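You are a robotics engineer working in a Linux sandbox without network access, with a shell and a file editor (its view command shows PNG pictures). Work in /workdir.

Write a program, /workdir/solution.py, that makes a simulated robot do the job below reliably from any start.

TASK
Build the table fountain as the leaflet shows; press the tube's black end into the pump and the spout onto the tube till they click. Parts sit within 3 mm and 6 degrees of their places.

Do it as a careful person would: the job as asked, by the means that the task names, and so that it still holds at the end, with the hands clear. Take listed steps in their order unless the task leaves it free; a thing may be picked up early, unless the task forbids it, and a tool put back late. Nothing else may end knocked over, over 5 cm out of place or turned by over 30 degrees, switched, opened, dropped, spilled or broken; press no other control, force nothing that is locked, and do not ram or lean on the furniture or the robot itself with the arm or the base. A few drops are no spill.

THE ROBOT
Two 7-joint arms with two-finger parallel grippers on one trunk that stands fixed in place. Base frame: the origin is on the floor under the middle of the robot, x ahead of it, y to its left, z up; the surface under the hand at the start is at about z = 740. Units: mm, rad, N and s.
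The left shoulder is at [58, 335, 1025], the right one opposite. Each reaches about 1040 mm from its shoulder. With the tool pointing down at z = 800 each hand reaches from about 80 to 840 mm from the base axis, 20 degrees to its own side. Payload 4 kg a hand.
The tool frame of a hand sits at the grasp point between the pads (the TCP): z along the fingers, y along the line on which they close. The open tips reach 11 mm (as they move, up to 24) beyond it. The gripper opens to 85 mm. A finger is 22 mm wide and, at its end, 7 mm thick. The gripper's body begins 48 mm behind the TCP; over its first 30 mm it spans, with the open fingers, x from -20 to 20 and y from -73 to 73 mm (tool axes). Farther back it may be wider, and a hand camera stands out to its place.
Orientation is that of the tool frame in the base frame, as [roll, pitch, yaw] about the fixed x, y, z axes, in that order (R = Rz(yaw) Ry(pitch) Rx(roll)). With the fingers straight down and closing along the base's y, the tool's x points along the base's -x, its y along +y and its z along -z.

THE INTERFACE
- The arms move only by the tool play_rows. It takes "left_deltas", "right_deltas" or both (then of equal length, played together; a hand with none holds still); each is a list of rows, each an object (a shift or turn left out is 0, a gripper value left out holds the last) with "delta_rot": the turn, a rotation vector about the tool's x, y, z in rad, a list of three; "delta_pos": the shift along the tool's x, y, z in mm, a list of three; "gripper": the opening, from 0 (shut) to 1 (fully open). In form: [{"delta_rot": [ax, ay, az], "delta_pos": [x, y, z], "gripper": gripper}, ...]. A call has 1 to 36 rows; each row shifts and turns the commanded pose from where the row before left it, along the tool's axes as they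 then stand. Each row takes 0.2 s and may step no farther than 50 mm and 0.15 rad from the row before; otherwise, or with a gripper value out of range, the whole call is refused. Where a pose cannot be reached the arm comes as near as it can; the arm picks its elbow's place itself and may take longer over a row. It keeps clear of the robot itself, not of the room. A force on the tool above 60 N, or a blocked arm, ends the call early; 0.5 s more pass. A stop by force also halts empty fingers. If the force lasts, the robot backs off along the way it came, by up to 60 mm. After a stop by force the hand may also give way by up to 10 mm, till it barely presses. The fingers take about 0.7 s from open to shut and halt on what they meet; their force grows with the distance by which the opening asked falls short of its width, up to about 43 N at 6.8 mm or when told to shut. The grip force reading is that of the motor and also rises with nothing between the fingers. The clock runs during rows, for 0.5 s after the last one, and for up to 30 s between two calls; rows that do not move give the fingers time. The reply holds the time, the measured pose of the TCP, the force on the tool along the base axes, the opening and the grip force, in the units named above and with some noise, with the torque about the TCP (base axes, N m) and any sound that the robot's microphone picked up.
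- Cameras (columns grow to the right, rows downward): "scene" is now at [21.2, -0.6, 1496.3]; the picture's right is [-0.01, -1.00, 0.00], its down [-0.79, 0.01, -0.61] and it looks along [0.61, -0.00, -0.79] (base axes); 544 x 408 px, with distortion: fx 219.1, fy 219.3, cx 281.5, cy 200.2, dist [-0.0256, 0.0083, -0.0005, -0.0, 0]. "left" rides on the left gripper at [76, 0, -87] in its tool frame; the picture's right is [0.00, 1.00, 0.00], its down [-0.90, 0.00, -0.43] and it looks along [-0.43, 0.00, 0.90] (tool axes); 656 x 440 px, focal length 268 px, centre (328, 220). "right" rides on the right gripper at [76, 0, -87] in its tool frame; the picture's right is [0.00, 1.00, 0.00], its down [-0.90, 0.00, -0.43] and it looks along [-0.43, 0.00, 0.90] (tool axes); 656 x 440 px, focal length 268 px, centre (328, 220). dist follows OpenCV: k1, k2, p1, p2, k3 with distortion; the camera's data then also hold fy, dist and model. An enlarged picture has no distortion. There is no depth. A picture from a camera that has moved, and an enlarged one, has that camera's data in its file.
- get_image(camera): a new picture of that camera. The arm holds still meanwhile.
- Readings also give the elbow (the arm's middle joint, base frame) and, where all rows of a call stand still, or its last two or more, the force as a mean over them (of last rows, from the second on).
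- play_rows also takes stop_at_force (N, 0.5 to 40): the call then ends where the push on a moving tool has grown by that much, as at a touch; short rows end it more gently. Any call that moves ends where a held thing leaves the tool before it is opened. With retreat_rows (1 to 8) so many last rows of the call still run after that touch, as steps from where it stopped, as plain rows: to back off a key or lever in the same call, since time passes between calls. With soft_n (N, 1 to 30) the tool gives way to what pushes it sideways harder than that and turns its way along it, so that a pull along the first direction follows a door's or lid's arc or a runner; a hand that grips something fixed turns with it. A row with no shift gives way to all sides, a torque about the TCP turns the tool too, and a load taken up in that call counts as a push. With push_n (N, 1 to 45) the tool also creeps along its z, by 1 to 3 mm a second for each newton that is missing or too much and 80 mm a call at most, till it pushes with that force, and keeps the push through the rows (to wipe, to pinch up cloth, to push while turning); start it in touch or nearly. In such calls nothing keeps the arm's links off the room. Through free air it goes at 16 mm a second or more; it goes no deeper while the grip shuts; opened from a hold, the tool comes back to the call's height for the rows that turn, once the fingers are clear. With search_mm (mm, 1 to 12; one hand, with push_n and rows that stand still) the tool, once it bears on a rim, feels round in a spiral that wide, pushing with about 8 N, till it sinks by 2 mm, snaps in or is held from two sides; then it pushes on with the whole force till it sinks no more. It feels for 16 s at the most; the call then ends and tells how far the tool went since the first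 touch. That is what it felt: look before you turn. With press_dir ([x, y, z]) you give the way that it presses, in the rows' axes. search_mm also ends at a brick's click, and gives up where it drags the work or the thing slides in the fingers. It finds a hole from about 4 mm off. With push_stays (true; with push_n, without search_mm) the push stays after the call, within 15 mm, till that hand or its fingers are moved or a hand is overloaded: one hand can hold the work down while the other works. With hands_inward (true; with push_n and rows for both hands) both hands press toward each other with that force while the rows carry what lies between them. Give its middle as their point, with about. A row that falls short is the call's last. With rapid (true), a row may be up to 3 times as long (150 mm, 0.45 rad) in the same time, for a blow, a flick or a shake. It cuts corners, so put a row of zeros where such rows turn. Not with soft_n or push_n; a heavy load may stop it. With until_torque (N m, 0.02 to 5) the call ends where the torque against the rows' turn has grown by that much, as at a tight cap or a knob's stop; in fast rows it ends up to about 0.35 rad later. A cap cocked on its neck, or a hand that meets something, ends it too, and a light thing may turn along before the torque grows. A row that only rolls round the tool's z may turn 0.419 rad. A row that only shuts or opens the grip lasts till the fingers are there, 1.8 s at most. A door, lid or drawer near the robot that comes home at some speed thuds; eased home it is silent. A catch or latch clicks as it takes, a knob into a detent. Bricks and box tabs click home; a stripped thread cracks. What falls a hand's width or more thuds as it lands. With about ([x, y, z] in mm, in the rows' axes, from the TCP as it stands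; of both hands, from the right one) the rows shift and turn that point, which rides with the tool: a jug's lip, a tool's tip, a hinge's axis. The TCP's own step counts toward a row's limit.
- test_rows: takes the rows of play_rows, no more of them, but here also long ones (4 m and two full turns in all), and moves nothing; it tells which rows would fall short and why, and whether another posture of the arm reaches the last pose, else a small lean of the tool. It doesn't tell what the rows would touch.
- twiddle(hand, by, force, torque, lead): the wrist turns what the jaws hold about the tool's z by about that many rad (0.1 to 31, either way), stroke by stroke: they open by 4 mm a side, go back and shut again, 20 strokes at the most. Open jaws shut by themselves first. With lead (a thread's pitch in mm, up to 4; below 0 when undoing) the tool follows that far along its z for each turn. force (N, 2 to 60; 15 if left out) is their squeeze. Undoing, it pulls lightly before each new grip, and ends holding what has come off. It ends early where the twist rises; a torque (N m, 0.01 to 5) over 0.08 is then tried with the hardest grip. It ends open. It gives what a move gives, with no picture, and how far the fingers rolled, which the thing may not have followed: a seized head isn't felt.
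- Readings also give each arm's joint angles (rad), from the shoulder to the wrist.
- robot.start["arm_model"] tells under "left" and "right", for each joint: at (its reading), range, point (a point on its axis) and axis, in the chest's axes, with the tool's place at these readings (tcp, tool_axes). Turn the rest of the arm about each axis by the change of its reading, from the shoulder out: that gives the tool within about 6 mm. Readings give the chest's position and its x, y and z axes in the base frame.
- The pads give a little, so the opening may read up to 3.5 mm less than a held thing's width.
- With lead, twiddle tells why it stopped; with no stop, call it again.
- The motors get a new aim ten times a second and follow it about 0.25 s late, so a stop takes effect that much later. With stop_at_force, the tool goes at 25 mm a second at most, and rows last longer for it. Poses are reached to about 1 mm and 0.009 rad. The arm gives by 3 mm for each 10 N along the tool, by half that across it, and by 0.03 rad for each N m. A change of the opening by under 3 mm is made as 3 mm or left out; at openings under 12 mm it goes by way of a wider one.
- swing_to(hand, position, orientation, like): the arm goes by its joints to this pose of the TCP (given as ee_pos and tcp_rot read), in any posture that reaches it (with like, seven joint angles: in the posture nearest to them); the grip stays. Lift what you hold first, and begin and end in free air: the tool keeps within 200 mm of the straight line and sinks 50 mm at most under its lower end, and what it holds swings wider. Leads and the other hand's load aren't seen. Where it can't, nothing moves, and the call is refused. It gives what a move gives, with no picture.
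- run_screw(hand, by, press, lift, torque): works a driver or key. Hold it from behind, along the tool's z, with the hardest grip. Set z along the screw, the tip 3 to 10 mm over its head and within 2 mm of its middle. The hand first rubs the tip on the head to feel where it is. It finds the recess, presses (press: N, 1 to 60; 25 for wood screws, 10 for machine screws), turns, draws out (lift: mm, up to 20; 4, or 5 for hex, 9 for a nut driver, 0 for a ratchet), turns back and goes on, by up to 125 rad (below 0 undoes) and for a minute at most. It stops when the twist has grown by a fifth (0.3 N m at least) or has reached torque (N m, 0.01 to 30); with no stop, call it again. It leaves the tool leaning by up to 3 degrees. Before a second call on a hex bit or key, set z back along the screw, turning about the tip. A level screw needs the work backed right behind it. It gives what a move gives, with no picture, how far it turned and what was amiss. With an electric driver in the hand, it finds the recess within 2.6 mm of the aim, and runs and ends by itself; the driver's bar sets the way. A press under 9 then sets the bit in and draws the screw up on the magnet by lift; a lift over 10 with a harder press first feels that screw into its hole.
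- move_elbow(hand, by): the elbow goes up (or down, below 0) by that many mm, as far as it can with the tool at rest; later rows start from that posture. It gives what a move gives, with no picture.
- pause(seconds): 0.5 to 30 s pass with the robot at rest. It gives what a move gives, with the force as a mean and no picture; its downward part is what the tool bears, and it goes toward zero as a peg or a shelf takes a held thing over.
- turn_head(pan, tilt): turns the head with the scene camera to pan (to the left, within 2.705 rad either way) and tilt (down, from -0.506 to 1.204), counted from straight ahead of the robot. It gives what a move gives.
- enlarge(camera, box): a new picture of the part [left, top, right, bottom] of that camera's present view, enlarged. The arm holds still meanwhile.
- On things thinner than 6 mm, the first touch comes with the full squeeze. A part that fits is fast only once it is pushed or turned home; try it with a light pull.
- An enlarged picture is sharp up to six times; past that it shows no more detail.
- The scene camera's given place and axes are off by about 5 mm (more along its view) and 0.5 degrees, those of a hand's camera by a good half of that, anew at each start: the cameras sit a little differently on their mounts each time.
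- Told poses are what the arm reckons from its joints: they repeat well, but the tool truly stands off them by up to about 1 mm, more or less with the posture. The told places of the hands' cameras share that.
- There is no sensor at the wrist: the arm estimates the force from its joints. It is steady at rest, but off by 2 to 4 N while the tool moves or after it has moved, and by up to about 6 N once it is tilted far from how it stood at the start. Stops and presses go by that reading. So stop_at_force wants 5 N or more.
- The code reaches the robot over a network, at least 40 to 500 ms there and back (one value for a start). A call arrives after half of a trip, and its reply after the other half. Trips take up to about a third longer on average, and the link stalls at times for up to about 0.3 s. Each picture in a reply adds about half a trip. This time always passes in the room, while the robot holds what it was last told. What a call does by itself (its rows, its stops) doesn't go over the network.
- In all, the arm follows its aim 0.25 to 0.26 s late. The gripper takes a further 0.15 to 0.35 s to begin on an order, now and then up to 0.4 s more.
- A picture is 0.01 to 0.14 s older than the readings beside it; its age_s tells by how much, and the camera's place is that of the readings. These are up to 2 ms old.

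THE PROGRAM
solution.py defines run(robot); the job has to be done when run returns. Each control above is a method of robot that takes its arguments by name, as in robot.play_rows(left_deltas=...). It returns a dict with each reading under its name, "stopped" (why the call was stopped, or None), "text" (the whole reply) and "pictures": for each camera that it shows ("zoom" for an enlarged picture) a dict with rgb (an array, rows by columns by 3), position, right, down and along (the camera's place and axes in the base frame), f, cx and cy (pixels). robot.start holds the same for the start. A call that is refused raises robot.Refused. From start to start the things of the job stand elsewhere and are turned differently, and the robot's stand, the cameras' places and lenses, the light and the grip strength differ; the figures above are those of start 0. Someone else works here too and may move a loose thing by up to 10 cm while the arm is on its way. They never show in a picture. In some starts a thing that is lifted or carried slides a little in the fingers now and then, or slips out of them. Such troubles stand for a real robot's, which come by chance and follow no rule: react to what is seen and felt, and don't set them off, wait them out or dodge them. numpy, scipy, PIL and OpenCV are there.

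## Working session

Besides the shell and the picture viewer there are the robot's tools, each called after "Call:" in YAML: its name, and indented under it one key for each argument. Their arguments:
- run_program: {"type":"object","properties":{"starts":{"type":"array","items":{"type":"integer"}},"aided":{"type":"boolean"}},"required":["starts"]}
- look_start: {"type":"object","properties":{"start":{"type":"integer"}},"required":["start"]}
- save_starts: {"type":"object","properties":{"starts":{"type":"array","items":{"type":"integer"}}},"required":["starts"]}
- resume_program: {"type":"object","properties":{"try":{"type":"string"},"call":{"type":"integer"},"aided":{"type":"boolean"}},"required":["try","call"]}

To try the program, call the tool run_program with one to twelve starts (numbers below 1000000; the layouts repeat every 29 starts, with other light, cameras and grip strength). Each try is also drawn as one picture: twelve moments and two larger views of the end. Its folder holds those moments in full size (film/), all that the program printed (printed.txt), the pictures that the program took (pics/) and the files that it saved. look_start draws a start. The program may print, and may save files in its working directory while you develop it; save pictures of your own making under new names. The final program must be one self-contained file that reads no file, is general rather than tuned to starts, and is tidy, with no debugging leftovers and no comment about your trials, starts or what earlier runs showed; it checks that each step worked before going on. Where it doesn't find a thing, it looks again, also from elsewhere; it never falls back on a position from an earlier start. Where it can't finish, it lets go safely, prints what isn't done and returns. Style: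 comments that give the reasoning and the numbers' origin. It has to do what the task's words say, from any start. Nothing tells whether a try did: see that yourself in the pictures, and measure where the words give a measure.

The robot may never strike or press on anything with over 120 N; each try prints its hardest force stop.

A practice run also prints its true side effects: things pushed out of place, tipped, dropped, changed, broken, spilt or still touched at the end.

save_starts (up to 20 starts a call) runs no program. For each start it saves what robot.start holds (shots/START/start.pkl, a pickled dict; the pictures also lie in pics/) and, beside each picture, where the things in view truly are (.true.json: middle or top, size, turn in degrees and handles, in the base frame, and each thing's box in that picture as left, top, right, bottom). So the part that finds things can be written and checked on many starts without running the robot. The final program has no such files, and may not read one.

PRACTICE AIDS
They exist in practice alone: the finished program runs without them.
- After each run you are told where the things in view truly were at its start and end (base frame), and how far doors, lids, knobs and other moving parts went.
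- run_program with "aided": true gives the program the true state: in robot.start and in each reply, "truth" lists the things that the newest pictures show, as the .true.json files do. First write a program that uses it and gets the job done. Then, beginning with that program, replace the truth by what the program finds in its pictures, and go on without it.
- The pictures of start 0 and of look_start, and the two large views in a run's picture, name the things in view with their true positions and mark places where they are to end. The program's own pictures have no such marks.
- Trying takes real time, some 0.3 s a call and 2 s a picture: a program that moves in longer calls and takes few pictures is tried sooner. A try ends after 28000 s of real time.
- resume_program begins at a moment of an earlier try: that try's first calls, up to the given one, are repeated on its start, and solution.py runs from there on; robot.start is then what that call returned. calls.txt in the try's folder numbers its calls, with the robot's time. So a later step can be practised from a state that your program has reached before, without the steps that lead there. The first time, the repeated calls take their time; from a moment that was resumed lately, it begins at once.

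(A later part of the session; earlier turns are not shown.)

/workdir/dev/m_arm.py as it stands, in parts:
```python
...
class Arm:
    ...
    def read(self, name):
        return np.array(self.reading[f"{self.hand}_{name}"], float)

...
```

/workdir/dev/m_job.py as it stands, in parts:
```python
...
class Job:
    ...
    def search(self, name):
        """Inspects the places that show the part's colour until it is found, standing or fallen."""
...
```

```bash
cd /workdir && awk '/^== pump 0/,/^== tube 0/' runs/020_start39/log.txt | grep -v find | cut -c1-140; cat > /tmp/t8.py <<'E'
import glob,re,numpy as np
np.set_printoptions(precision=1,suppress=True,linewidth=200)
v=lambda s:np.array([float(x) for x in s.replace(',',' ').split()])
rows=[]
for f in sorted(glob.glob('/workdir/runs/0[12][079]*/log.txt')):
    if int(f.split('/')[-2][:3])<17: continue
    t=open(f).read(); b=v(re.findall(r'ring \[.*?\] TRUE \[(.*?)\]',t)[-1])
    s=t[:t.index('== tube 0')]; s=s[s.rindex('  mouth'):]
    mouth=v(re.search(r'mouth \[(.*?)\]',s).group(1))[:2]-b
    held=re.search(r'sight#\d+ pump .*?\[(.*?)\] dz (\S+) TRUE \[(.*?)\]',s); he=v(held.group(1))[:2]-v(held.group(3))
    L=s.split('\n'); k=[i for i,l in enumerate(L) if l.startswith('  seat')][0]
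    g=[l for l in L[:k] if ' go ' in l]
    errs=[v(re.search(r'err \[(.*?)\]',l).group(1))[:2] for l in g[-2:]]
    az=v(re.findall(r'\[(.*?)\]',g[-1])[1])
    fin=re.search(r'mouth \[.*?\] \S+ TRUE \[(.*?)\]',t[t.index('== tube 0'):]); fin=v(fin.group(1))-b
    rows.append(np.r_[mouth,he,errs[0],errs[1],fin]); print(f.split('/')[-2].ljust(12),g[-1][4],az,'mouth',mouth,'held',he,'over',errs[0],'touch',errs[1],'final',fin)
print(np.mean(rows,0).round(2).tolist()); print(np.std(rows,0).round(2).tolist())
E
python3 /tmp/t8.py
```

```text
== pump 0
  plan left az -33 tilt 30 end [624.  24. 787.] [-29.  30.] slack 20 clear 30 cost 2.0
    l go [456.2 385.9 828. ] [-33.  30.] err [-0.7 -0.3 -0.2] F [ 1.7 -1.8 -0.2] w 64.4 t 83.8 q [-0.7  0.5 -0.3  2.3 -1.4  0.3  2.4]
  sight#10 pump score 0.93 share 1.00 [453.59 381.57 782.  ] dz -0.5 TRUE [452.0, 381.0] z [740.0, 782.0] tilt 0
    l go [447.7 385.4 828. ] [-33.  30.] err [ 0.8 -0.3 -0.1] F [ 3.1 -1.6 -0.7] w 64.4 t 84.7 q [-0.7  0.5 -0.3  2.3 -1.4  0.3  2.4]
  sight#11 pump score 0.86 share 1.00 [453.51 381.49 782.  ] dz -0.8 TRUE [452.0, 381.0] z [740.0, 782.0] tilt 0
    l go [447.7 385.4 778. ] [-33.  30.] err [-0.1 -0.8 -0.3] F [ 2.6 -1.6 -0.4] w 64.4 t 87.4 q [-0.6  0.7 -0.2  2.4 -1.9  0.4  3. ]
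    grip 0 42.9 43.5 F [ 3.2 -1.4 -1.5]
  sight#12 pump score 0.84 share 0.97 [453.85 381.69 782.  ] dz -0.4 TRUE [453.0, 381.0] z [740.0, 782.0] tilt 0
  held change [ 0.2   0.16 -0.45] tcp [447.6 385.5 778. ]
    l go [ 447.6  385.5 1080. ] [-33.  30.] err [-0.3 -0.5 -0.1] F [ 2.5 -0.3 -1. ] w 42.9 t 92.3 q [-0.3 -0.   0.2  1.9 -0.5  1.1  1.3]
    l go [549.1 -16.9 852.5] [-29.  30.] err [ 1.1 -0.2  0.3] F [ 2.1 -0.1 -0.2] w 42.9 t 96.3 q [ 0.7  0.6  0.   1.8  0.4  0.2 -0.5]
  sight#13 ring score 0.84 share 1.00 [630.86  19.66 759.  ] dz -1.1 TRUE [630.0, 20.0] z [740.0, 790.0] tilt 0
    l go [617.7 107.1 852.5] [-29.  30.] err [-0.5  0.7 -0.8] F [ 1.  -1.9 -1.3] w 42.9 t 98.0 q [ 0.2  0.7 -0.3  1.8  0.4  0.2 -0.2]
  sight#14 ring score 0.87 share 1.00 [631.27  20.68 759.  ] dz -0.7 TRUE [630.0, 20.0] z [740.0, 790.0] tilt 0
  mouth [631.25  20.06 757.58] 0.7097495806168013 TRUE [630.0, 20.0] z [740.0, 790.0] tilt 0
  sight#15 pump score 0.77 share 0.82 [623.73 104.28 855.21] dz 0.8 TRUE [622.0, 104.0] z [814.0, 856.0] tilt 1
  held change [ 0.14 -0.3   0.78] tcp [617.2 107.8 851.7]
    l go [624.7  23.5 807.3] [-29.  30.] err [-0.5 -0.2  0.5] F [ 1.7 -1.4 -0.6] w 42.9 t 99.9 q [ 0.4  0.8 -0.1  1.7  0.4  0.1 -0.4]
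  lean [ 0.2  -0.18]
    TEXT ["stopped in row 4 (left hand): the force on the tool changed by as much as was asked; the commanded pose now lies on the row's lin
    l go [624.7  23.5 772.7] [-29.  30.] err [ 0.4 -0.8 14.7] F [ 2.2 -1.4  0.5] w 42.9 t 101.8 q [ 0.4  0.8 -0.1  1.7  0.4  0.1 -0.4]
  seat 0.7 TRUE [622.0, 104.0] z [814.0, 856.0] tilt 1
    grip 64 64.0 0.1 F [ 2.1 -1.5  0.4]
    l go [ 585.7   44.4 1080. ] [-29.  30.] err [0.8 1.2 0.6] F [ 0.2 -0.5  0. ] w 64.0 t 105.5 q [ 0.2  0.4 -0.4  1.5  0.2  0.8 -0.1]
== tube 0
017_start1   l [-25.  30.] mouth [1.  0.6] held [ 0.2 -0.1] over [ 0.3 -0.1] touch [ 0.1 -0.2] final [0. 0.]
017_start10  l [-29.  30.] mouth [0.  0.5] held [0.3 0.3] over [-0.  -0.2] touch [ 0.4 -0.1] final [1. 1.]
017_start13  l [-33.  30.] mouth [-0.7  0. ] held [-0.1 -0.5] over [0.3 0.5] touch [ 0.4 -0.4] final [0. 0.]
017_start18  l [-34.  30.] mouth [-0.1 -0.2] held [ 0.1 -0.5] over [0.5 0.2] touch [ 0.5 -0.5] final [0. 0.]
017_start8   r [32. 30.] mouth [0.6 0.4] held [0.6 0.7] over [0.4 0.2] touch [0.1 0.9] final [0. 0.]
017_start9   l [-33.  30.] mouth [ 0.1 -0.4] held [ 0.1 -0.7] over [0.  0.5] touch [ 0.6 -0.1] final [1. 0.]
019_start11  r [20. 30.] mouth [-1.2  1.1] held [-0.6  1.4] over [ 0.  -0.2] touch [1.  0.3] final [0. 0.]
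019_start12  l [-27.  30.] mouth [ 0.2 -0.2] held [ 0.2 -0.3] over [0.3 0.4] touch [0.2 0.2] final [0. 1.]
019_start15  l [-32.  30.] mouth [0.6 0.9] held [0.4 0.9] over [-0.3 -0.3] touch [ 0.2 -0.3] final [0. 0.]
019_start3   r [22. 30.] mouth [-0.2  1.5] held [-0.3  0.5] over [ 0.4 -0.1] touch [ 0.2 -0.2] final [0. 1.]
019_start4   l [-29.  30.] mouth [0.9 0.2] held [ 1.1 -0.1] over [-0.2 -0.1] touch [ 0.5 -1. ] final [0. 1.]
019_start7   l [-23.  30.] mouth [-1.1 -0.6] held [ 0.  -0.4] over [-0.2  0.1] touch [ 0.5 -0.3] final [0. 0.]
020_start29  l [-27.  30.] mouth [ 1.4 -0.2] held [1.4 0.3] over [ 0.2 -0.3] touch [ 0.  -0.6] final [0. 0.]
020_start30  l [-25.  30.] mouth [-0.2 -0.8] held [-0.4 -1. ] over [ 0.2 -0.1] touch [ 0.6 -0.3] final [0. 0.]
020_start31  l [-33.  15.] mouth [-0.5  0.7] held [-0.8  0.1] over [0.2 0.3] touch [0.2 0.1] final [1. 1.]
020_start32  l [-34.  30.] mouth [0.3 1.3] held [0.4 1.1] over [ 0.  -0.5] touch [ 0.2 -1. ] final [0. 0.]
020_start33  l [-29.  30.] mouth [-0.5  0.1] held [-1.  -0.7] over [-0.4 -0.3] touch [ 0.3 -0.9] final [-1.  0.]
020_start34  l [-27.  30.] mouth [ 0.6 -0.2] held [ 0.5 -0.6] over [-0.1 -0.7] touch [ 0.2 -0.3] final [ 0. -1.]
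020_start35  l [-33.  30.] mouth [-0.1  0.3] held [0.3 0.4] over [0.2 0.1] touch [ 0.2 -0.9] final [-1.  1.]
020_start36  l [-23.  30.] mouth [0.2 0.7] held [0.4 0.6] over [ 0.5 -0.2] touch [ 0.2 -0.4] final [0. 0.]
020_start37  l [-29.  30.] mouth [-0.6  1. ] held [-0.6  1.1] over [-0.2  0.1] touch [-0.2 -0. ] final [1. 0.]
020_start38  l [-32.  30.] mouth [1.  0.2] held [1.  0.2] over [0.3 0.5] touch [ 0.4 -0.3] final [1. 0.]
020_start39  l [-29.  30.] mouth [1.2 0.1] held [1.7 0.3] over [-0.5 -0.2] touch [ 0.4 -0.8] final [1. 0.]
020_start40  r [20. 30.] mouth [0.3 2.8] held [0.2 2. ] over [ 0.5 -0. ] touch [-0. -0.] final [1. 0.]
[0.14, 0.41, 0.21, 0.2, 0.1, -0.02, 0.3, -0.3, 0.21, 0.21]
[0.68, 0.77, 0.65, 0.74, 0.29, 0.31, 0.24, 0.44, 0.58, 0.5]
```

```bash
cd /workdir && cat > /tmp/t9.py <<'E'
import glob,re,numpy as np
np.set_printoptions(precision=1,suppress=True,linewidth=200)
v=lambda s:np.array([float(x) for x in s.replace(',',' ').split()])
names=['tube','cover','large dish','white bead','middle dish','brown bead','small dish','blue bead','spout']
rows=[];errs=[];mo=[];ax=[]
for f in sorted(glob.glob('/workdir/runs/0[12][079]*/log.txt')):
    if int(f.split('/')[-2][:3])<17: continue
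    t=open(f).read(); b=v(re.findall(r'ring \[.*?\] TRUE \[(.*?)\]',t)[-1])
    secs=re.split(r'\n== ',t); r={};e={};m_={};a={}
    for s in secs:
        n=re.match(r'([a-z ]+) \d',s); m=re.findall(r'mouth \[(.*?)\] \S+ TRUE \[(.*?)\]',s)
        if n and m and '  seat' in s:
            n=n.group(1); r[n]=v(m[-1][1])-b; m_[n]=v(m[-1][0])[:2]-b
            L=s.split('\n'); k=[i for i,l in enumerate(L) if l.startswith('  seat')][-1]
            e[n]=v(re.search(r'err \[(.*?)\]',L[k-1]).group(1))[:2]
            a[n]=m_[n]-v(re.findall(r'lean \[(.*?)\]',s)[-1])
    if all(n in r for n in names): rows.append([r[n] for n in names]); errs.append([e[n] for n in names]); mo.append([m_[n] for n in names]); ax.append([a[n] for n in names])
print(len(rows))
for i,n in enumerate(names): print(n.ljust(12),'true before',np.mean(rows,0)[i].round(2).tolist(),np.std(rows,0)[i].round(2).tolist(),'mouth',np.mean(mo,0)[i].round(2).tolist(),'axis',np.mean(ax,0)[i].round(2).tolist(),'touch err',np.mean(errs,0)[i].round(2).tolist(),np.std(errs,0)[i].round(2).tolist())
E
python3 /tmp/t9.py; awk '/^== tube 0/,/^== cover 0/' runs/020_start39/log.txt | grep -v find | cut -c1-140 | tail -26
```

```text
21
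tube         true before [0.24, 0.19] [0.61, 0.5] mouth [0.02, 0.48] axis [0.12, 0.31] touch err [0.16, -0.13] [0.39, 0.46]
cover        true before [-0.43, 0.81] [0.49, 0.39] mouth [-0.57, 0.99] axis [0.08, 0.38] touch err [0.02, -0.31] [0.67, 0.83]
large dish   true before [0.52, 0.14] [0.5, 0.56] mouth [0.44, 0.46] axis [0.21, 0.5] touch err [0.18, 0.07] [0.71, 0.71]
white bead   true before [0.48, 0.19] [0.66, 0.66] mouth [0.31, 0.58] axis [0.17, 0.4] touch err [0.27, -0.12] [0.63, 0.6]
middle dish  true before [0.48, 0.19] [0.59, 0.59] mouth [0.58, 0.54] axis [0.14, 0.53] touch err [0.3, 0.36] [0.68, 0.45]
brown bead   true before [0.48, 0.29] [0.5, 0.55] mouth [0.52, 0.63] axis [0.37, 0.3] touch err [0.3, -0.07] [0.45, 0.49]
small dish   true before [0.52, 0.33] [0.5, 0.47] mouth [0.37, 0.43] axis [0.12, 0.31] touch err [0.4, -0.1] [0.42, 0.45]
blue bead    true before [0.52, 0.29] [0.5, 0.45] mouth [0.49, 0.35] axis [0.15, 0.31] touch err [0.25, -0.25] [0.33, 0.48]
spout        true before [0.67, 0.19] [0.71, 0.5] mouth [0.81, 0.29] axis [0.18, 0.39] touch err [0.32, 0.16] [0.3, 0.43]
    l go [556.8 138.5 964.6] [-29.  55.] err [ 0.8  0.4 -0.6] F [ 3.2 -1.5 -0.9] w 9.6 t 127.8 q [ 0.8  0.4  0.7  2.3  0.8 -0.7 -0.7]
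  sight#20 pump score 0.95 share 1.00 [631.32  19.81 791.  ] dz -0.8 TRUE [631.0, 20.0] z [749.0, 791.0] tilt 0
  mouth [631.45  19.61 790.62] 0.19211882625347698 TRUE [631.0, 20.0] z [749.0, 791.0] tilt 0
  sight#21 tube score 0.85 share 0.85 [ 563.01  136.48 1017.4 ] dz -0.3 TRUE [564.0, 135.0] z [814.0, 1016.0] tilt 1
  held change [-0.17 -0.06 -0.35] tcp [557.6 138.9 964. ]
  plumb 0.82 [565.17 135.21 815.06] [-117.37   -0.76   92.07] lean -0.53 side 0.4 TRUE [564.0, 135.0] z [814.0, 1016.0] tilt 1
    l go [624.   22.9 951.6] [-29.  55.] err [-0.5  0.4 -0.4] F [ 2.  -1.  -1.5] w 9.6 t 130.6 q [ 0.9  0.6  0.6  2.   0.6 -0.5 -0.8]
    l go [624.   22.9 951.6] [-29.  55.] err [ 0.5  0.3 -0.2] F [ 2.1 -1.  -1.7] w 9.6 t 131.4 q [ 0.9  0.6  0.6  2.   0.6 -0.5 -0.8]
    l go [624.   22.9 951.6] [-29.  55.] err [-0.8 -0.7  0.6] F [ 2.5 -0.4 -2.8] w 9.6 t 132.2 q [ 0.9  0.6  0.6  2.   0.6 -0.5 -0.8]
    l go [624.   22.9 951.6] [-29.  55.] err [ 0.5  0.5 -0.5] F [ 1.8 -0.3 -2.6] w 9.6 t 132.9 q [ 0.9  0.6  0.6  2.   0.6 -0.5 -0.8]
  lean [ 0.4  -0.63]
    TEXT ["stopped in row 4 (left hand): the force on the tool changed by as much as was asked; the commanded pose now lies on the row's lin
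    l go [624.   22.9 914. ] [-29.  55.] err [ 0.9 -0.2 16.2] F [ 2.   0.2 -1.7] w 9.6 t 134.9 q [ 0.9  0.6  0.6  2.   0.6 -0.5 -0.8]
  seat 2.2 TRUE [564.0, 135.0] z [814.0, 1016.0] tilt 1
    l go [624.9  22.7 928.2] [-29.  55.] err [-0.2  0.1  1.9] F [ 2.2 -0.1  0.8] w 9.6 t 135.7 q [ 0.9  0.6  0.6  2.   0.6 -0.5 -0.8]
    l go [624.7  22.8 928.1] [-29.  55.] err [0.2 0.  1.9] F [1.8 0.4 3.6] w 9.6 t 136.4 q [ 0.9  0.6  0.6  2.   0.6 -0.5 -0.8]
    l go [624.9  22.8 928. ] [-29.  55.] err [ 0.2 -0.1  2. ] F [1.2 0.9 6.5] w 9.6 t 137.2 q [ 0.9  0.6  0.6  2.   0.6 -0.5 -0.8]
    l go [625.1  22.7 928. ] [-29.  55.] err [0.3 0.5 1.9] F [1.5 1.1 8.6] w 9.6 t 138.0 q [ 0.9  0.6  0.6  2.   0.6 -0.5 -0.8]
    l go [625.4  23.2 927.9] [-29.  55.] err [ 0.3 -0.1  1.7] F [ 0.8  1.3 11.9] w 9.6 t 138.8 q [ 0.9  0.6  0.6  2.   0.6 -0.5 -0.8]
    l go [625.7  23.1 927.6] [-29.  55.] err [-0.1 -0.5  2. ] F [ 0.5  1.3 12.5] w 9.6 t 139.5 q [ 0.9  0.6  0.6  2.   0.6 -0.5 -0.8]
    TEXT ['heard: snap']
    l go [625.6  22.6 927.6] [-29.  55.] err [0.4 0.  1. ] F [ 0.   1.1 14.1] w 9.6 t 140.3 q [ 0.9  0.7  0.6  2.1  0.6 -0.6 -0.8]
    l go [626.   22.6 940.6] [-29.  56.] err [ -0.8   0.6 -11.6] F [ 2.9 -0.4 -0.3] w 9.6 t 141.1 q [ 0.9  0.6  0.6  2.1  0.6 -0.5 -0.8]
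    grip 30 30.0 0.1 F [ 2.5  0.2 -1.2]
    l go [ 585.4   43.6 1080. ] [-29.  55.] err [-0.4  0.7 -0.2] F [ 2.2 -1.7 -0.7] w 30.0 t 145.7 q [ 0.4  0.2 -0.1  2.   1.1  0.  -1.1]
== cover 0
```

Call:
run_program:
  starts: [1007,20,21,22,23,24,25,26,27,28]

```text
start 1007: the program ran to its end; ended at 525 s after 323 calls; force stops 0; side effects: none; picture: runs/022_start1007/film.png
truly, at the start (base frame, mm): cordless fountain pump middle [556.0, 123.0, 761.0], turned -108.0 degrees; pump cover middle [901.0, 213.0, 774.0], turned 20.0 degrees; large fountain dish middle [525.0, -351.0, 753.0], turned -92.0 degrees; white glazed bead middle [493.0, 230.0, 752.0], turned -26.0 degrees; middle fountain dish middle [725.0, -299.0, 753.0], turned -105.0 degrees; brown glazed bead middle [746.0, 142.0, 752.0], turned 68.0 degrees; small fountain dish middle [701.0, 307.0, 753.0], turned 1.0 degrees; blue glazed bead middle [496.0, 164.0, 752.0], turned -93.0 degrees; brass riser tube middle [668.0, 137.0, 847.0], turned 86.0 degrees; bud spout middle [399.0, -39.0, 758.0], turned 82.0 degrees
truly, at the end (base frame, mm): cordless fountain pump middle [681.0, -80.0, 770.0], turned -151.0 degrees; pump cover middle [680.0, -81.0, 783.0], turned -11.0 degrees; large fountain dish middle [681.0, -80.0, 830.0], turned -129.0 degrees; white glazed bead middle [680.0, -80.0, 855.0], turned 24.0 degrees; middle fountain dish middle [681.0, -81.0, 880.0], turned -89.0 degrees; brown glazed bead middle [681.0, -81.0, 905.0], turned 86.0 degrees; small fountain dish middle [681.0, -80.0, 930.0], turned -30.0 degrees; blue glazed bead middle [681.0, -80.0, 955.0], turned -106.0 degrees; brass riser tube middle [681.0, -80.0, 880.0], turned 71.0 degrees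; bud spout middle [681.0, -80.0, 988.0], turned 95.0 degrees; middle mould piece middle [620.0, -558.0, 779.0], turned 80.0 degrees; keyed mould end middle [581.0, -651.0, 779.0], turned -80.0 degrees
truly, parts that move: door lever turns from 0 (shut) to 40 (open) degrees: -0 at the start, -0 to -0 on the way, -0 at the end
pump: it has been moved
tube: it has been moved
The fountain is built.

start 20: the program ran to its end; ended at 454 s after 289 calls; force stops 0; side effects: none; picture: runs/022_start20/film.png
truly, at the start (base frame, mm): cordless fountain pump middle [454.0, 306.0, 761.0], turned 34.0 degrees; pump cover middle [377.0, -33.0, 774.0], turned -160.0 degrees; large fountain dish middle [527.0, -330.0, 753.0], turned -10.0 degrees; white glazed bead middle [672.0, 303.0, 752.0], turned -97.0 degrees; middle fountain dish middle [711.0, -306.0, 753.0], turned 164.0 degrees; brown glazed bead middle [593.0, 318.0, 752.0], turned -147.0 degrees; small fountain dish middle [655.0, 102.0, 753.0], turned -102.0 degrees; blue glazed bead middle [569.0, 130.0, 752.0], turned -143.0 degrees; brass riser tube middle [769.0, 191.0, 847.0], turned 78.0 degrees; bud spout middle [435.0, -191.0, 758.0], turned -8.0 degrees; fountain basin middle [630.0, -80.0, 765.0], turned -90.0 degrees; tube block middle [769.0, 191.0, 757.0], turned -102.0 degrees; middle mould piece middle [570.0, -558.0, 779.0], turned 80.0 degrees
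truly, at the end (base frame, mm): cordless fountain pump middle [631.0, -79.0, 770.0], turned 42.0 degrees; pump cover middle [631.0, -80.0, 783.0], turned -103.0 degrees; large fountain dish middle [631.0, -79.0, 830.0], turned -45.0 degrees; white glazed bead middle [631.0, -80.0, 855.0], turned -142.0 degrees; middle fountain dish middle [632.0, -79.0, 880.0], turned -178.0 degrees; brown glazed bead middle [631.0, -79.0, 905.0], turned 180.0 degrees; small fountain dish middle [632.0, -79.0, 930.0], turned -105.0 degrees; blue glazed bead middle [632.0, -79.0, 955.0], turned -156.0 degrees; brass riser tube middle [631.0, -79.0, 880.0], turned 20.0 degrees; bud spout middle [631.0, -79.0, 988.0], turned -5.0 degrees; middle mould piece middle [570.0, -558.0, 779.0], turned 80.0 degrees; keyed mould end middle [531.0, -651.0, 779.0], turned -80.0 degrees; socketed mould end middle [650.0, -645.0, 779.0], turned -102.0 degrees
The fountain is built.

start 21: the program ran to its end; ended at 546 s after 327 calls; force stops 0; side effects: none; picture: runs/022_start21/film.png
truly, at the start (base frame, mm): cordless fountain pump middle [556.0, 122.0, 761.0], turned -108.0 degrees; pump cover middle [901.0, 212.0, 774.0], turned 20.0 degrees; large fountain dish middle [525.0, -352.0, 753.0], turned -92.0 degrees; white glazed bead middle [493.0, 230.0, 752.0], turned -26.0 degrees; middle fountain dish middle [725.0, -299.0, 753.0], turned -105.0 degrees; brown glazed bead middle [746.0, 141.0, 752.0], turned 68.0 degrees; small fountain dish middle [701.0, 306.0, 753.0], turned 1.0 degrees; blue glazed bead middle [496.0, 164.0, 752.0], turned -93.0 degrees; brass riser tube middle [668.0, 137.0, 847.0], turned 86.0 degrees; bud spout middle [399.0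, -39.0, 758.0], turned 82.0 degrees; fountain basin middle [680.0, -80.0, 765.0], turned -90.0 degrees; middle mould piece middle [620.0, -558.0, 779.0], turned 80.0 degrees; tube block middle [668.0, 137.0, 757.0], turned -94.0 degrees
truly, at the end (base frame, mm): cordless fountain pump middle [680.0, -80.0, 770.0], turned -120.0 degrees; pump cover middle [680.0, -81.0, 783.0], turned -6.0 degrees; large fountain dish middle [681.0, -79.0, 830.0], turned -128.0 degrees; white glazed bead middle [682.0, -80.0, 855.0], turned 24.0 degrees; middle fountain dish middle [680.0, -80.0, 880.0], turned -87.0 degrees; brown glazed bead middle [681.0, -81.0, 905.0], turned 133.0 degrees; small fountain dish middle [680.0, -80.0, 930.0], turned -30.0 degrees; blue glazed bead middle [680.0, -80.0, 955.0], turned -106.0 degrees; brass riser tube middle [680.0, -80.0, 880.0], turned 70.0 degrees; bud spout middle [680.0, -80.0, 988.0], turned 96.0 degrees; middle mould piece middle [620.0, -558.0, 779.0], turned 80.0 degrees; keyed mould end middle [580.0, -652.0, 779.0], turned -80.0 degrees
truly, parts that move: door lever turns from 0 (shut) to 40 (open) degrees: -0 at the start, -0 to -0 on the way, -0 at the end
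tube: it has been moved
brown bead: it does not stand where it seemed to
The fountain is built.

start 22: the program ran to its end; ended at 608 s after 356 calls; force stops 0; side effects: none; picture: runs/022_start22/film.png
truly, at the start (base frame, mm): cordless fountain pump middle [515.0, -97.0, 761.0], turned -128.0 degrees; pump cover middle [550.0, 315.0, 774.0], turned 138.0 degrees; large fountain dish middle [565.0, -260.0, 753.0], turned -179.0 degrees; white glazed bead middle [644.0, 445.0, 752.0], turned 146.0 degrees; middle fountain dish middle [746.0, -263.0, 753.0], turned -122.0 degrees; brown glazed bead middle [736.0, 288.0, 752.0], turned 85.0 degrees; small fountain dish middle [779.0, 211.0, 753.0], turned -86.0 degrees; blue glazed bead middle [619.0, 200.0, 752.0], turned -112.0 degrees; brass riser tube middle [669.0, 282.0, 847.0], turned 93.0 degrees; bud spout middle [514.0, 89.0, 758.0], turned -122.0 degrees
truly, at the end (base frame, mm): pump cover middle [681.0, 20.0, 783.0], turned 142.0 degrees; large fountain dish middle [680.0, 20.0, 830.0], turned -128.0 degrees; white glazed bead middle [680.0, 21.0, 855.0], turned 109.0 degrees; middle fountain dish middle [681.0, 20.0, 880.0], turned -99.0 degrees; small fountain dish middle [680.0, 20.0, 930.0], turned -103.0 degrees; blue glazed bead middle [680.0, 21.0, 955.0], turned -127.0 degrees; brass riser tube middle [681.0, 20.0, 880.0], turned 77.0 degrees; bud spout middle [681.0, 20.0, 988.0], turned -126.0 degrees; keyed mould end middle [580.0, -551.0, 779.0], turned -80.0 degrees; middle mould piece middle [620.0, -458.0, 779.0], turned 80.0 degrees; slip funnel middle [575.0, -675.0, 769.0], turned -90.0 degrees; socketed mould end middle [700.0, -545.0,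 779.0], turned -102.0 degrees
truly, parts that move: door lever turns from 0 (shut) to 40 (open) degrees: -0 at the start, -0 to -0 on the way, -0 at the end
tube: it has been moved
brown bead: it does not stand where it seemed to
The fountain is built.

start 23: the program ran to its end; ended at 477 s after 303 calls; force stops 0; side effects: none; picture: runs/022_start23/film.png
truly, at the start (base frame, mm): cordless fountain pump middle [641.0, 370.0, 761.0], turned 122.0 degrees; pump cover middle [506.0, 356.0, 774.0], turned 89.0 degrees; large fountain dish middle [477.0, -259.0, 753.0], turned -153.0 degrees; white glazed bead middle [638.0, 278.0, 752.0], turned -157.0 degrees; middle fountain dish middle [684.0, -239.0, 753.0], turned -95.0 degrees; brown glazed bead middle [375.0, 213.0, 752.0], turned -80.0 degrees; small fountain dish middle [729.0, 193.0, 753.0], turned -62.0 degrees; blue glazed bead middle [456.0, -27.0, 752.0], turned 153.0 degrees; brass riser tube middle [838.0, 245.0, 847.0], turned 115.0 degrees; bud spout middle [606.0, 155.0, 758.0], turned 8.0 degrees; fountain basin middle [680.0, -30.0, 765.0], turned -90.0 degrees; middle mould piece middle [620.0, -508.0, 779.0], turned 80.0 degrees; tube block middle [838.0, 245.0, 757.0], turned -65.0 degrees
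truly, at the end (base frame, mm): cordless fountain pump middle [680.0, -30.0, 770.0], turned 89.0 degrees; pump cover middle [680.0, -30.0, 783.0], turned 17.0 degrees; large fountain dish middle [679.0, -30.0, 830.0], turned -129.0 degrees; white glazed bead middle [681.0, -30.0, 855.0], turned 180.0 degrees; middle fountain dish middle [681.0, -30.0, 880.0], turned -79.0 degrees; brown glazed bead middle [680.0, -30.0, 905.0], turned -115.0 degrees; small fountain dish middle [680.0, -31.0, 930.0], turned -81.0 degrees; blue glazed bead middle [680.0, -30.0, 955.0], turned 140.0 degrees; brass riser tube middle [680.0, -30.0, 880.0], turned 92.0 degrees; bud spout middle [680.0, -30.0, 988.0], turned 23.0 degrees; keyed mould end middle [580.0, -602.0, 779.0], turned -80.0 degrees; middle mould piece middle [620.0, -508.0, 779.0], turned 80.0 degrees
truly, parts that move: door lever turns from 0 (shut) to 40 (open) degrees: -0 at the start, -0 to -0 on the way, -0 at the end
spout: it does not stand where it seemed to
The fountain is built.

start 24: the program ran to its end; ended at 578 s after 272 calls; force stops 0; side effects: none; picture: runs/022_start24/film.png
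truly, at the start (base frame, mm): cordless fountain pump middle [438.0, -118.0, 761.0], turned -154.0 degrees; pump cover middle [521.0, 289.0, 774.0], turned 176.0 degrees; large fountain dish middle [478.0, -427.0, 753.0], turned -92.0 degrees; white glazed bead middle [613.0, 139.0, 752.0], turned -65.0 degrees; middle fountain dish middle [651.0, -340.0, 753.0], turned -51.0 degrees; brown glazed bead middle [738.0, 263.0, 752.0], turned -39.0 degrees; small fountain dish middle [620.0, 35.0, 753.0], turned -121.0 degrees; blue glazed bead middle [479.0, 58.0, 752.0], turned -134.0 degrees; brass riser tube middle [747.0, 168.0, 847.0], turned 88.0 degrees; bud spout middle [397.0, -205.0, 758.0], turned -44.0 degrees; middle mould piece middle [571.0, -608.0, 779.0], turned 80.0 degrees; keyed mould end middle [531.0, -701.0, 779.0], turned -80.0 degrees; socketed mould end middle [650.0, -695.0, 779.0], turned -102.0 degrees; fountain basin middle [630.0, -130.0, 765.0], turned -90.0 degrees; tube block middle [747.0, 168.0, 757.0], turned -92.0 degrees
truly, at the end (base frame, mm): cordless fountain pump middle [631.0, -130.0, 770.0], turned -153.0 degrees; pump cover middle [630.0, -131.0, 783.0], turned 102.0 degrees; large fountain dish middle [631.0, -129.0, 830.0], turned -85.0 degrees; white glazed bead middle [630.0, -131.0, 855.0], turned -83.0 degrees; middle fountain dish middle [631.0, -130.0, 880.0], turned -31.0 degrees; brown glazed bead middle [631.0, -131.0, 905.0], turned -62.0 degrees; small fountain dish middle [631.0, -130.0, 930.0], turned -103.0 degrees; blue glazed bead middle [631.0, -130.0, 955.0], turned -140.0 degrees; brass riser tube middle [631.0, -130.0, 880.0], turned 64.0 degrees; bud spout middle [631.0, -130.0, 988.0],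 turned -25.0 degrees; middle mould piece middle [571.0, -608.0, 779.0], turned 80.0 degrees; keyed mould end middle [531.0, -701.0, 779.0], turned -80.0 degrees
truly, parts that move: door lever turns from 0 (shut) to 40 (open) degrees: -0 at the start, -0 to -0 on the way, -0 at the end
The fountain is built.

start 25: the program ran to its end; ended at 677 s after 337 calls; force stops 0; side effects: none; picture: runs/022_start25/film.png
truly, at the start (base frame, mm): cordless fountain pump middle [441.0, 248.0, 761.0], turned -45.0 degrees; pump cover middle [438.0, 387.0, 774.0], turned 149.0 degrees; large fountain dish middle [581.0, -141.0, 753.0], turned -91.0 degrees; white glazed bead middle [573.0, 473.0, 752.0], turned -35.0 degrees; middle fountain dish middle [735.0, -105.0, 753.0], turned -90.0 degrees; brown glazed bead middle [789.0, 334.0, 752.0], turned -51.0 degrees; small fountain dish middle [706.0, 252.0, 753.0], turned -96.0 degrees; blue glazed bead middle [705.0, 335.0, 752.0], turned 97.0 degrees; brass riser tube middle [581.0, 336.0, 847.0], turned 61.0 degrees; bud spout middle [460.0, -137.0, 758.0], turned -157.0 degrees; tube block middle [581.0, 335.0, 757.0], turned -119.0 degrees; fountain basin middle [630.0, 70.0, 765.0], turned -90.0 degrees; middle mould piece middle [570.0, -408.0, 779.0], turned 80.0 degrees
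truly, at the end (base frame, mm): cordless fountain pump middle [630.0, 71.0, 770.0], turned -102.0 degrees; pump cover middle [630.0, 71.0, 783.0], turned 85.0 degrees; large fountain dish middle [630.0, 72.0, 830.0], turned -76.0 degrees; white glazed bead middle [630.0, 71.0, 855.0], turned -76.0 degrees; middle fountain dish middle [629.0, 71.0, 880.0], turned -57.0 degrees; brown glazed bead middle [631.0, 71.0, 905.0], turned -75.0 degrees; small fountain dish middle [631.0, 72.0, 930.0], turned -102.0 degrees; blue glazed bead middle [631.0, 71.0, 955.0], turned 73.0 degrees; brass riser tube middle [630.0, 71.0, 880.0], turned 29.0 degrees; bud spout middle [630.0, 71.0, 988.0], turned -167.0 degrees; keyed mould end middle [530.0, -501.0, 779.0], turned -80.0 degrees; middle mould piece middle [570.0, -408.0, 779.0], turned 80.0 degrees; slip funnel middle [525.0, -625.0, 769.0], turned -90.0 degrees; socketed mould end middle [650.0, -495.0, 779.0], turned -102.0 degrees; slip funnel middle [525.0, -671.0, 769.0], turned -90.0 degrees; tube block middle [581.0, 336.0, 757.0], turned -119.0 degrees
middle dish: it does not stand where it seemed to
The fountain is built.

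start 26: the program ran to its end; ended at 492 s after 291 calls; force stops 0; side effects: none; picture: runs/022_start26/film.png
truly, at the start (base frame, mm): cordless fountain pump middle [557.0, 201.0, 761.0], turned -151.0 degrees; pump cover middle [399.0, -83.0, 774.0], turned 27.0 degrees; large fountain dish middle [595.0, -305.0, 753.0], turned -90.0 degrees; white glazed bead middle [561.0, 294.0, 752.0], turned 85.0 degrees; middle fountain dish middle [735.0, -255.0, 753.0], turned -90.0 degrees; brown glazed bead middle [600.0, 108.0, 752.0], turned 146.0 degrees; small fountain dish middle [750.0, 70.0, 753.0], turned -90.0 degrees; blue glazed bead middle [790.0, 250.0, 752.0], turned -30.0 degrees; brass riser tube middle [680.0, 169.0, 847.0], turned 115.0 degrees; bud spout middle [465.0, -300.0, 758.0], turned 103.0 degrees; fountain basin middle [630.0, -80.0, 765.0], turned -90.0 degrees
truly, at the end (base frame, mm): cordless fountain pump middle [630.0, -81.0, 770.0], turned -170.0 degrees; pump cover middle [629.0, -80.0, 783.0], turned -44.0 degrees; large fountain dish middle [629.0, -80.0, 830.0], turned -42.0 degrees; white glazed bead middle [630.0, -81.0, 855.0], turned 34.0 degrees; middle fountain dish middle [630.0, -80.0, 880.0], turned -90.0 degrees; brown glazed bead middle [630.0, -80.0, 905.0], turned 134.0 degrees; small fountain dish middle [630.0, -80.0, 930.0], turned -85.0 degrees; blue glazed bead middle [630.0, -80.0, 955.0], turned -58.0 degrees; brass riser tube middle [630.0, -81.0, 880.0], turned 74.0 degrees; bud spout middle [630.0, -80.0, 988.0], turned 128.0 degrees; middle mould piece middle [570.0, -558.0, 779.0], turned 80.0 degrees; keyed mould end middle [531.0, -651.0, 779.0], turned -80.0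 degrees; socketed mould end middle [650.0, -645.0, 779.0], turned -102.0 degrees
truly, parts that move: door lever turns from 0 (shut) to 40 (open) degrees: -0 at the start, -0 to -0 on the way, -0 at the end
blue bead: it does not stand where it seemed to
The fountain is built.

start 27: the program ran to its end; ended at 220 s after 121 calls; force stops 0; side effects: none; picture: runs/022_start27/film.png
truly, at the start (base frame, mm): cordless fountain pump middle [345.0, 143.0, 761.0], turned 116.0 degrees; pump cover middle [617.0, 180.0, 774.0], turned -115.0 degrees; large fountain dish middle [572.0, -311.0, 753.0], turned -75.0 degrees; white glazed bead middle [579.0, 355.0, 752.0], turned -83.0 degrees; middle fountain dish middle [731.0, -222.0, 753.0], turned -94.0 degrees; brown glazed bead middle [427.0, 123.0, 752.0], turned -139.0 degrees; small fountain dish middle [734.0, 158.0, 753.0], turned -104.0 degrees; blue glazed bead middle [491.0, 201.0, 752.0], turned 119.0 degrees; brass riser tube middle [721.0, 280.0, 847.0], turned 104.0 degrees; bud spout middle [456.0, 60.0, 758.0], turned 99.0 degrees; tube block middle [721.0, 280.0, 757.0], turned -76.0 degrees; fountain basin middle [630.0, -30.0, 765.0], turned -90.0 degrees
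truly, at the end (base frame, mm): cordless fountain pump middle [345.0, 143.0, 761.0], turned 116.0 degrees; pump cover middle [617.0, 180.0, 774.0], turned -115.0 degrees; large fountain dish middle [572.0, -311.0, 753.0], turned -75.0 degrees; white glazed bead middle [579.0, 355.0, 752.0], turned -83.0 degrees; middle fountain dish middle [731.0, -222.0, 753.0], turned -94.0 degrees; brown glazed bead middle [427.0, 123.0, 752.0], turned -139.0 degrees; small fountain dish middle [734.0, 158.0, 753.0], turned -104.0 degrees; blue glazed bead middle [491.0, 201.0, 752.0], turned 119.0 degrees; brass riser tube middle [721.0, 280.0, 847.0], turned 104.0 degrees; bud spout middle [456.0, 60.0, 758.0], turned 99.0 degrees; middle mould piece middle [570.0, -508.0, 779.0], turned 80.0 degrees; keyed mould end middle [530.0, -602.0, 779.0], turned -80.0 degrees; socketed mould end middle [650.0, -595.0, 779.0], turned -102.0 degrees; slip funnel middle [525.0, -725.0, 769.0], turned -90.0 degrees
basin: the views of its ring do not agree
basin: the views of its ring do not agree
basin: the views of its ring do not agree
basin: the views of its ring do not agree
basin: the views of its ring do not agree
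basin: the views of its ring do not agree
basin: the views of its ring do not agree
basin: the views of its ring do not agree
Not built in: pump, tube, cover, large dish, white bead, middle dish, brown bead, small dish, blue bead, spout.

start 28: the program ran to its end; ended at 441 s after 265 calls; force stops 0; side effects: none; picture: runs/022_start28/film.png
truly, at the start (base frame, mm): cordless fountain pump middle [514.0, 155.0, 761.0], turned 13.0 degrees; pump cover middle [637.0, 184.0, 774.0], turned -89.0 degrees; large fountain dish middle [595.0, -255.0, 753.0], turned -90.0 degrees; white glazed bead middle [418.0, 132.0, 752.0], turned 82.0 degrees; middle fountain dish middle [735.0, -205.0, 753.0], turned -90.0 degrees; brown glazed bead middle [471.0, 229.0, 752.0], turned -139.0 degrees; small fountain dish middle [750.0, 120.0, 753.0], turned -90.0 degrees; blue glazed bead middle [634.0, 303.0, 752.0], turned -153.0 degrees; brass riser tube middle [752.0, 219.0, 847.0], turned 79.0 degrees; bud spout middle [471.0, -227.0, 758.0], turned -51.0 degrees; tube block middle [752.0, 219.0, 757.0], turned -101.0 degrees; fountain basin middle [630.0, -30.0, 765.0], turned -90.0 degrees
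truly, at the end (base frame, mm): cordless fountain pump middle [631.0, -30.0, 770.0], turned -4.0 degrees; pump cover middle [631.0, -30.0, 783.0], turned -101.0 degrees; large fountain dish middle [631.0, -29.0, 830.0], turned -71.0 degrees; white glazed bead middle [631.0, -29.0, 855.0], turned 59.0 degrees; middle fountain dish middle [631.0, -30.0, 880.0], turned -86.0 degrees; brown glazed bead middle [631.0, -29.0, 905.0], turned -164.0 degrees; small fountain dish middle [630.0, -29.0, 930.0], turned -145.0 degrees; blue glazed bead middle [631.0, -29.0, 955.0], turned -177.0 degrees; brass riser tube middle [631.0, -30.0, 880.0], turned 55.0 degrees; bud spout middle [631.0, -30.0, 988.0], turned -6.0 degrees; middle mould piece middle [570.0, -508.0, 779.0], turned 80.0 degrees; keyed mould end middle [531.0, -601.0, 779.0], turned -80.0 degrees; socketed mould end middle [650.0, -595.0, 779.0], turned -102.0 degrees; slip funnel middle [525.0, -725.0, 769.0], turned -90.0 degrees
The fountain is built.
```

```bash
cd /workdir; ls; ls runs/022_start27 runs/022_start27/pics | head -100; cat runs/022_start27/printed.txt; grep -n "def calibrate" -A90 solution.py
```

```text
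dev
pics
runs
shots
solution.py
start0
runs/022_start27:
calls.txt
film
film.png
pics
printed.txt
solution.py

runs/022_start27/pics:
000_left.json
000_left.png
000_right.json
000_right.png
000_scene.json
000_scene.png
006_scene.json
006_scene.png
007_zoom.json
007_zoom.png
008_zoom.json
008_zoom.png
010_zoom.json
010_zoom.png
013_zoom.json
013_zoom.png
015_zoom.json
015_zoom.png
018_zoom.json
018_zoom.png
020_zoom.json
020_zoom.png
023_scene.json
023_scene.png
024_zoom.json
024_zoom.png
025_zoom.json
025_zoom.png
027_zoom.json
027_zoom.png
030_zoom.json
030_zoom.png
032_zoom.json
032_zoom.png
035_zoom.json
035_zoom.png
037_zoom.json
037_zoom.png
041_scene.json
041_scene.png
042_zoom.json
042_zoom.png
043_zoom.json
043_zoom.png
045_zoom.json
045_zoom.png
048_zoom.json
048_zoom.png
050_zoom.json
050_zoom.png
053_zoom.json
053_zoom.png
055_zoom.json
055_zoom.png
059_scene.json
059_scene.png
060_zoom.json
060_zoom.png
061_zoom.json
061_zoom.png
065_zoom.json
065_zoom.png
067_zoom.json
067_zoom.png
070_zoom.json
070_zoom.png
072_zoom.json
072_zoom.png
075_zoom.json
075_zoom.png
077_scene.json
077_scene.png
078_zoom.json
078_zoom.png
079_zoom.json
079_zoom.png
081_zoom.json
081_zoom.png
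084_zoom.json
084_zoom.png
086_zoom.json
086_zoom.png
088_zoom.json
088_zoom.png
091_zoom.json
091_zoom.png
095_scene.json
095_scene.png
096_zoom.json
096_zoom.png
097_zoom.json
basin: the views of its ring do not agree
basin: the views of its ring do not agree
basin: the views of its ring do not agree
basin: the views of its ring do not agree
basin: the views of its ring do not agree
basin: the views of its ring do not agree
basin: the views of its ring do not agree
basin: the views of its ring do not agree
Not built in: pump, tube, cover, large dish, white bead, middle dish, brown bead, small dish, blue bead, spout.
896:    def calibrate(self, arm, swing):
897-        """Finds the hand camera's true place on the hand from views of the basin's ring."""
898-        ring, basin = PARTS["ring"], self.basin.copy()
899-        ring_z = TABLE + ring.height
900-        views, obstacles = [], self.obstacles()
901-        arm.mount = np.zeros(6)
902-        for turn, tilt, height in ((0, 35, 330), (-60, 35, 180), (60, 35, 180), (0, 15, 180), (0, 50, 220)):
903-            for share in (1.0, 0.7, 0.4):
904-                az = arm.bearing(basin) + rad(turn + swing) * share
905-                over = np.r_[np.r_[basin[:2], ring_z + height] - tool_axes(az, rad(tilt)) @ arm.camera, az, rad(tilt)]
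906-                path = [over] if views else [at_height(over, TRAVEL), over]
907-                _, margin, clear = arm.trace(arm.read("joint angles"), arm.pose, path, obstacles)
908-                if margin > 0.15 and clear > 10:
909-                    break
910-            else:
911-                continue
912-            arm.move(*path, opening=85)
913-            seen = arm.sight(ring, basin, 12 if views else 40, rises=np.linspace(-12, 12, 7))
914-            if seen:
915-                basin[:2] = seen.at_height(ring_z)[:2]
916-                views.append((arm.R, seen))
917-        if len(views) < 3:
918-            raise Trouble("its ring was not seen from enough sides")
919-
920-        def misses(x):
921-            # Weighted by the errors that the robot's description gives: 3 mm and 0.3 degrees.
922-            out = [x[:3] / 3, x[3:6] / rad(0.3)]
923-            for R, seen in views:
924-                eye = seen.eye + R @ x[:3]
925-                moved = Sighting(eye, eye + cv2.Rodrigues(R @ x[3:6])[0] @ (seen.point - seen.eye))
926-                out.append(moved.misses(np.r_[x[6:], ring_z], 0.005 * (eye[2] - ring_z)))
927-            return np.concatenate(out)
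928-        fit = least_squares(misses, np.r_[np.zeros(6), basin[:2]], x_scale=[1, 1, 1, 0.003, 0.003, 0.003, 1, 1])
929-        if np.abs(fit.fun).max() > 8:
930-            raise Trouble("the views of its ring do not agree")
931-        arm.mount, arm.axis = fit.x[:6], np.r_[fit.x[6:], TABLE]
932-        self.bias += arm.axis - self.basin
933-        self.basin = arm.axis
934-
935-    # Planning
936-
937-    def around(self, name):
938-        """The obstacles, less the stray points that the part's own shadow and fringe leave in the clutter."""
939-        gap = cKDTree(self.skin(name)[:, :2]).query(self.clutter[:, :2])[0]
940-        return np.vstack([self.clutter[gap > 8]] + [self.skin(other) for other in self.lies if other != name])
941-
942-    def choose(self, name, plans, ways, at_end):
943-        """The cheapest plan whose whole path is in reach and keeps hand and arm clear; None if there is none.
944-
945-        ways gives a plan's possible paths to where the part is let go, and at_end the obstacles to these."""
946-        obstacles = self.around(name)
947-        away = np.linalg.norm(obstacles[:, :2] - self.lies[name].foot[:2], axis=1)
948-        near = obstacles[away < 340 + 150 * (name == "tube")]       # the hand's length, from where it grips
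949-        rated = []
950-        for plan in plans:
951-            path = between(at_height(plan.grasp, TRAVEL), plan.grasp, 25)
952-            clear = min(hand_clearance(near, at, plan.opening) for at in path)
953-            repeats = sum(old.arm is plan.arm and np.cos(old.az - plan.az) > 0.9 for old in self.tried)
954-            if clear > 2:
955-                rated.append((plan.cost + max(0, 25 - clear) ** 2 / 60 + repeats / 2, plan))
956-        for _, plan in sorted(rated, key=lambda rating: rating[0]):
957-            arm, high = plan.arm, at_height(plan.grasp, TRAVEL)
958-            q, margin, clear = arm.trace(arm.read("joint angles"), arm.pose, [high, plan.grasp, high],
959-                                         obstacles, plan.opening)
960-            if margin < MARGIN or clear < 2:
961-                continue
962-            for path in islice(ways(plan), 20):
963-                _, margin, room = arm.trace(q, high, [at_height(path[0], TRAVEL), *path], at_end, plan.opening)
964-                if margin > MARGIN and room > 12:
965-                    plan.end = path[-1]
966-                    return plan
967-        return None
968-
969-    def standing_grasps(self, name, tilts):
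970-        """The hand keeps its tilt, so the part stays upright. A hand in line with its arm is the most natural."""
971-        lie, turns = self.lies[name], range(-150, 151, 10)
972-        return [Plan(arm, STEPS[name], lie, arm.bearing(lie.foot) + rad(turn), rad(tilt), rad(tilt),
973-                     abs(turn) / 60 + rank / 2 + (slack < 20) + arm.distance(lie.foot) / 300, slack)
974-                for arm, (rank, tilt), turn, slack in product(self.arms, enumerate(tilts), turns, (20, 12))]
975-
976-    def fallen_grasps(self, name, tilts, turns=(0, -2 * np.pi), lower=0):
977-        """The fingers close across the part's axis, so that tilting the hand raises its top.
978-
979-        tilts holds the hand's tilt before and after, in degrees, and the cost of each choice."""
980-        part, lie = STEPS[name], self.lies[name]
981-        either_way = name.endswith("bead") and lie.lean > rad(80)
982-        lies = [lie, lie.reversed(part.height)] if either_way else [lie]
983-        return [Plan(arm, part, lie, lie.az % (2 * np.pi) + turn, rad(before), rad(after),
984-                     cost + (slack < 24) + arm.distance(lie.foot) / 300, slack, lower)
985-                for arm, lie, (before, after, cost), turn, slack in product(self.arms, lies, tilts, turns, (24, 14))
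986-                if before >= -42]       # beyond that the camera would come down on the table
```

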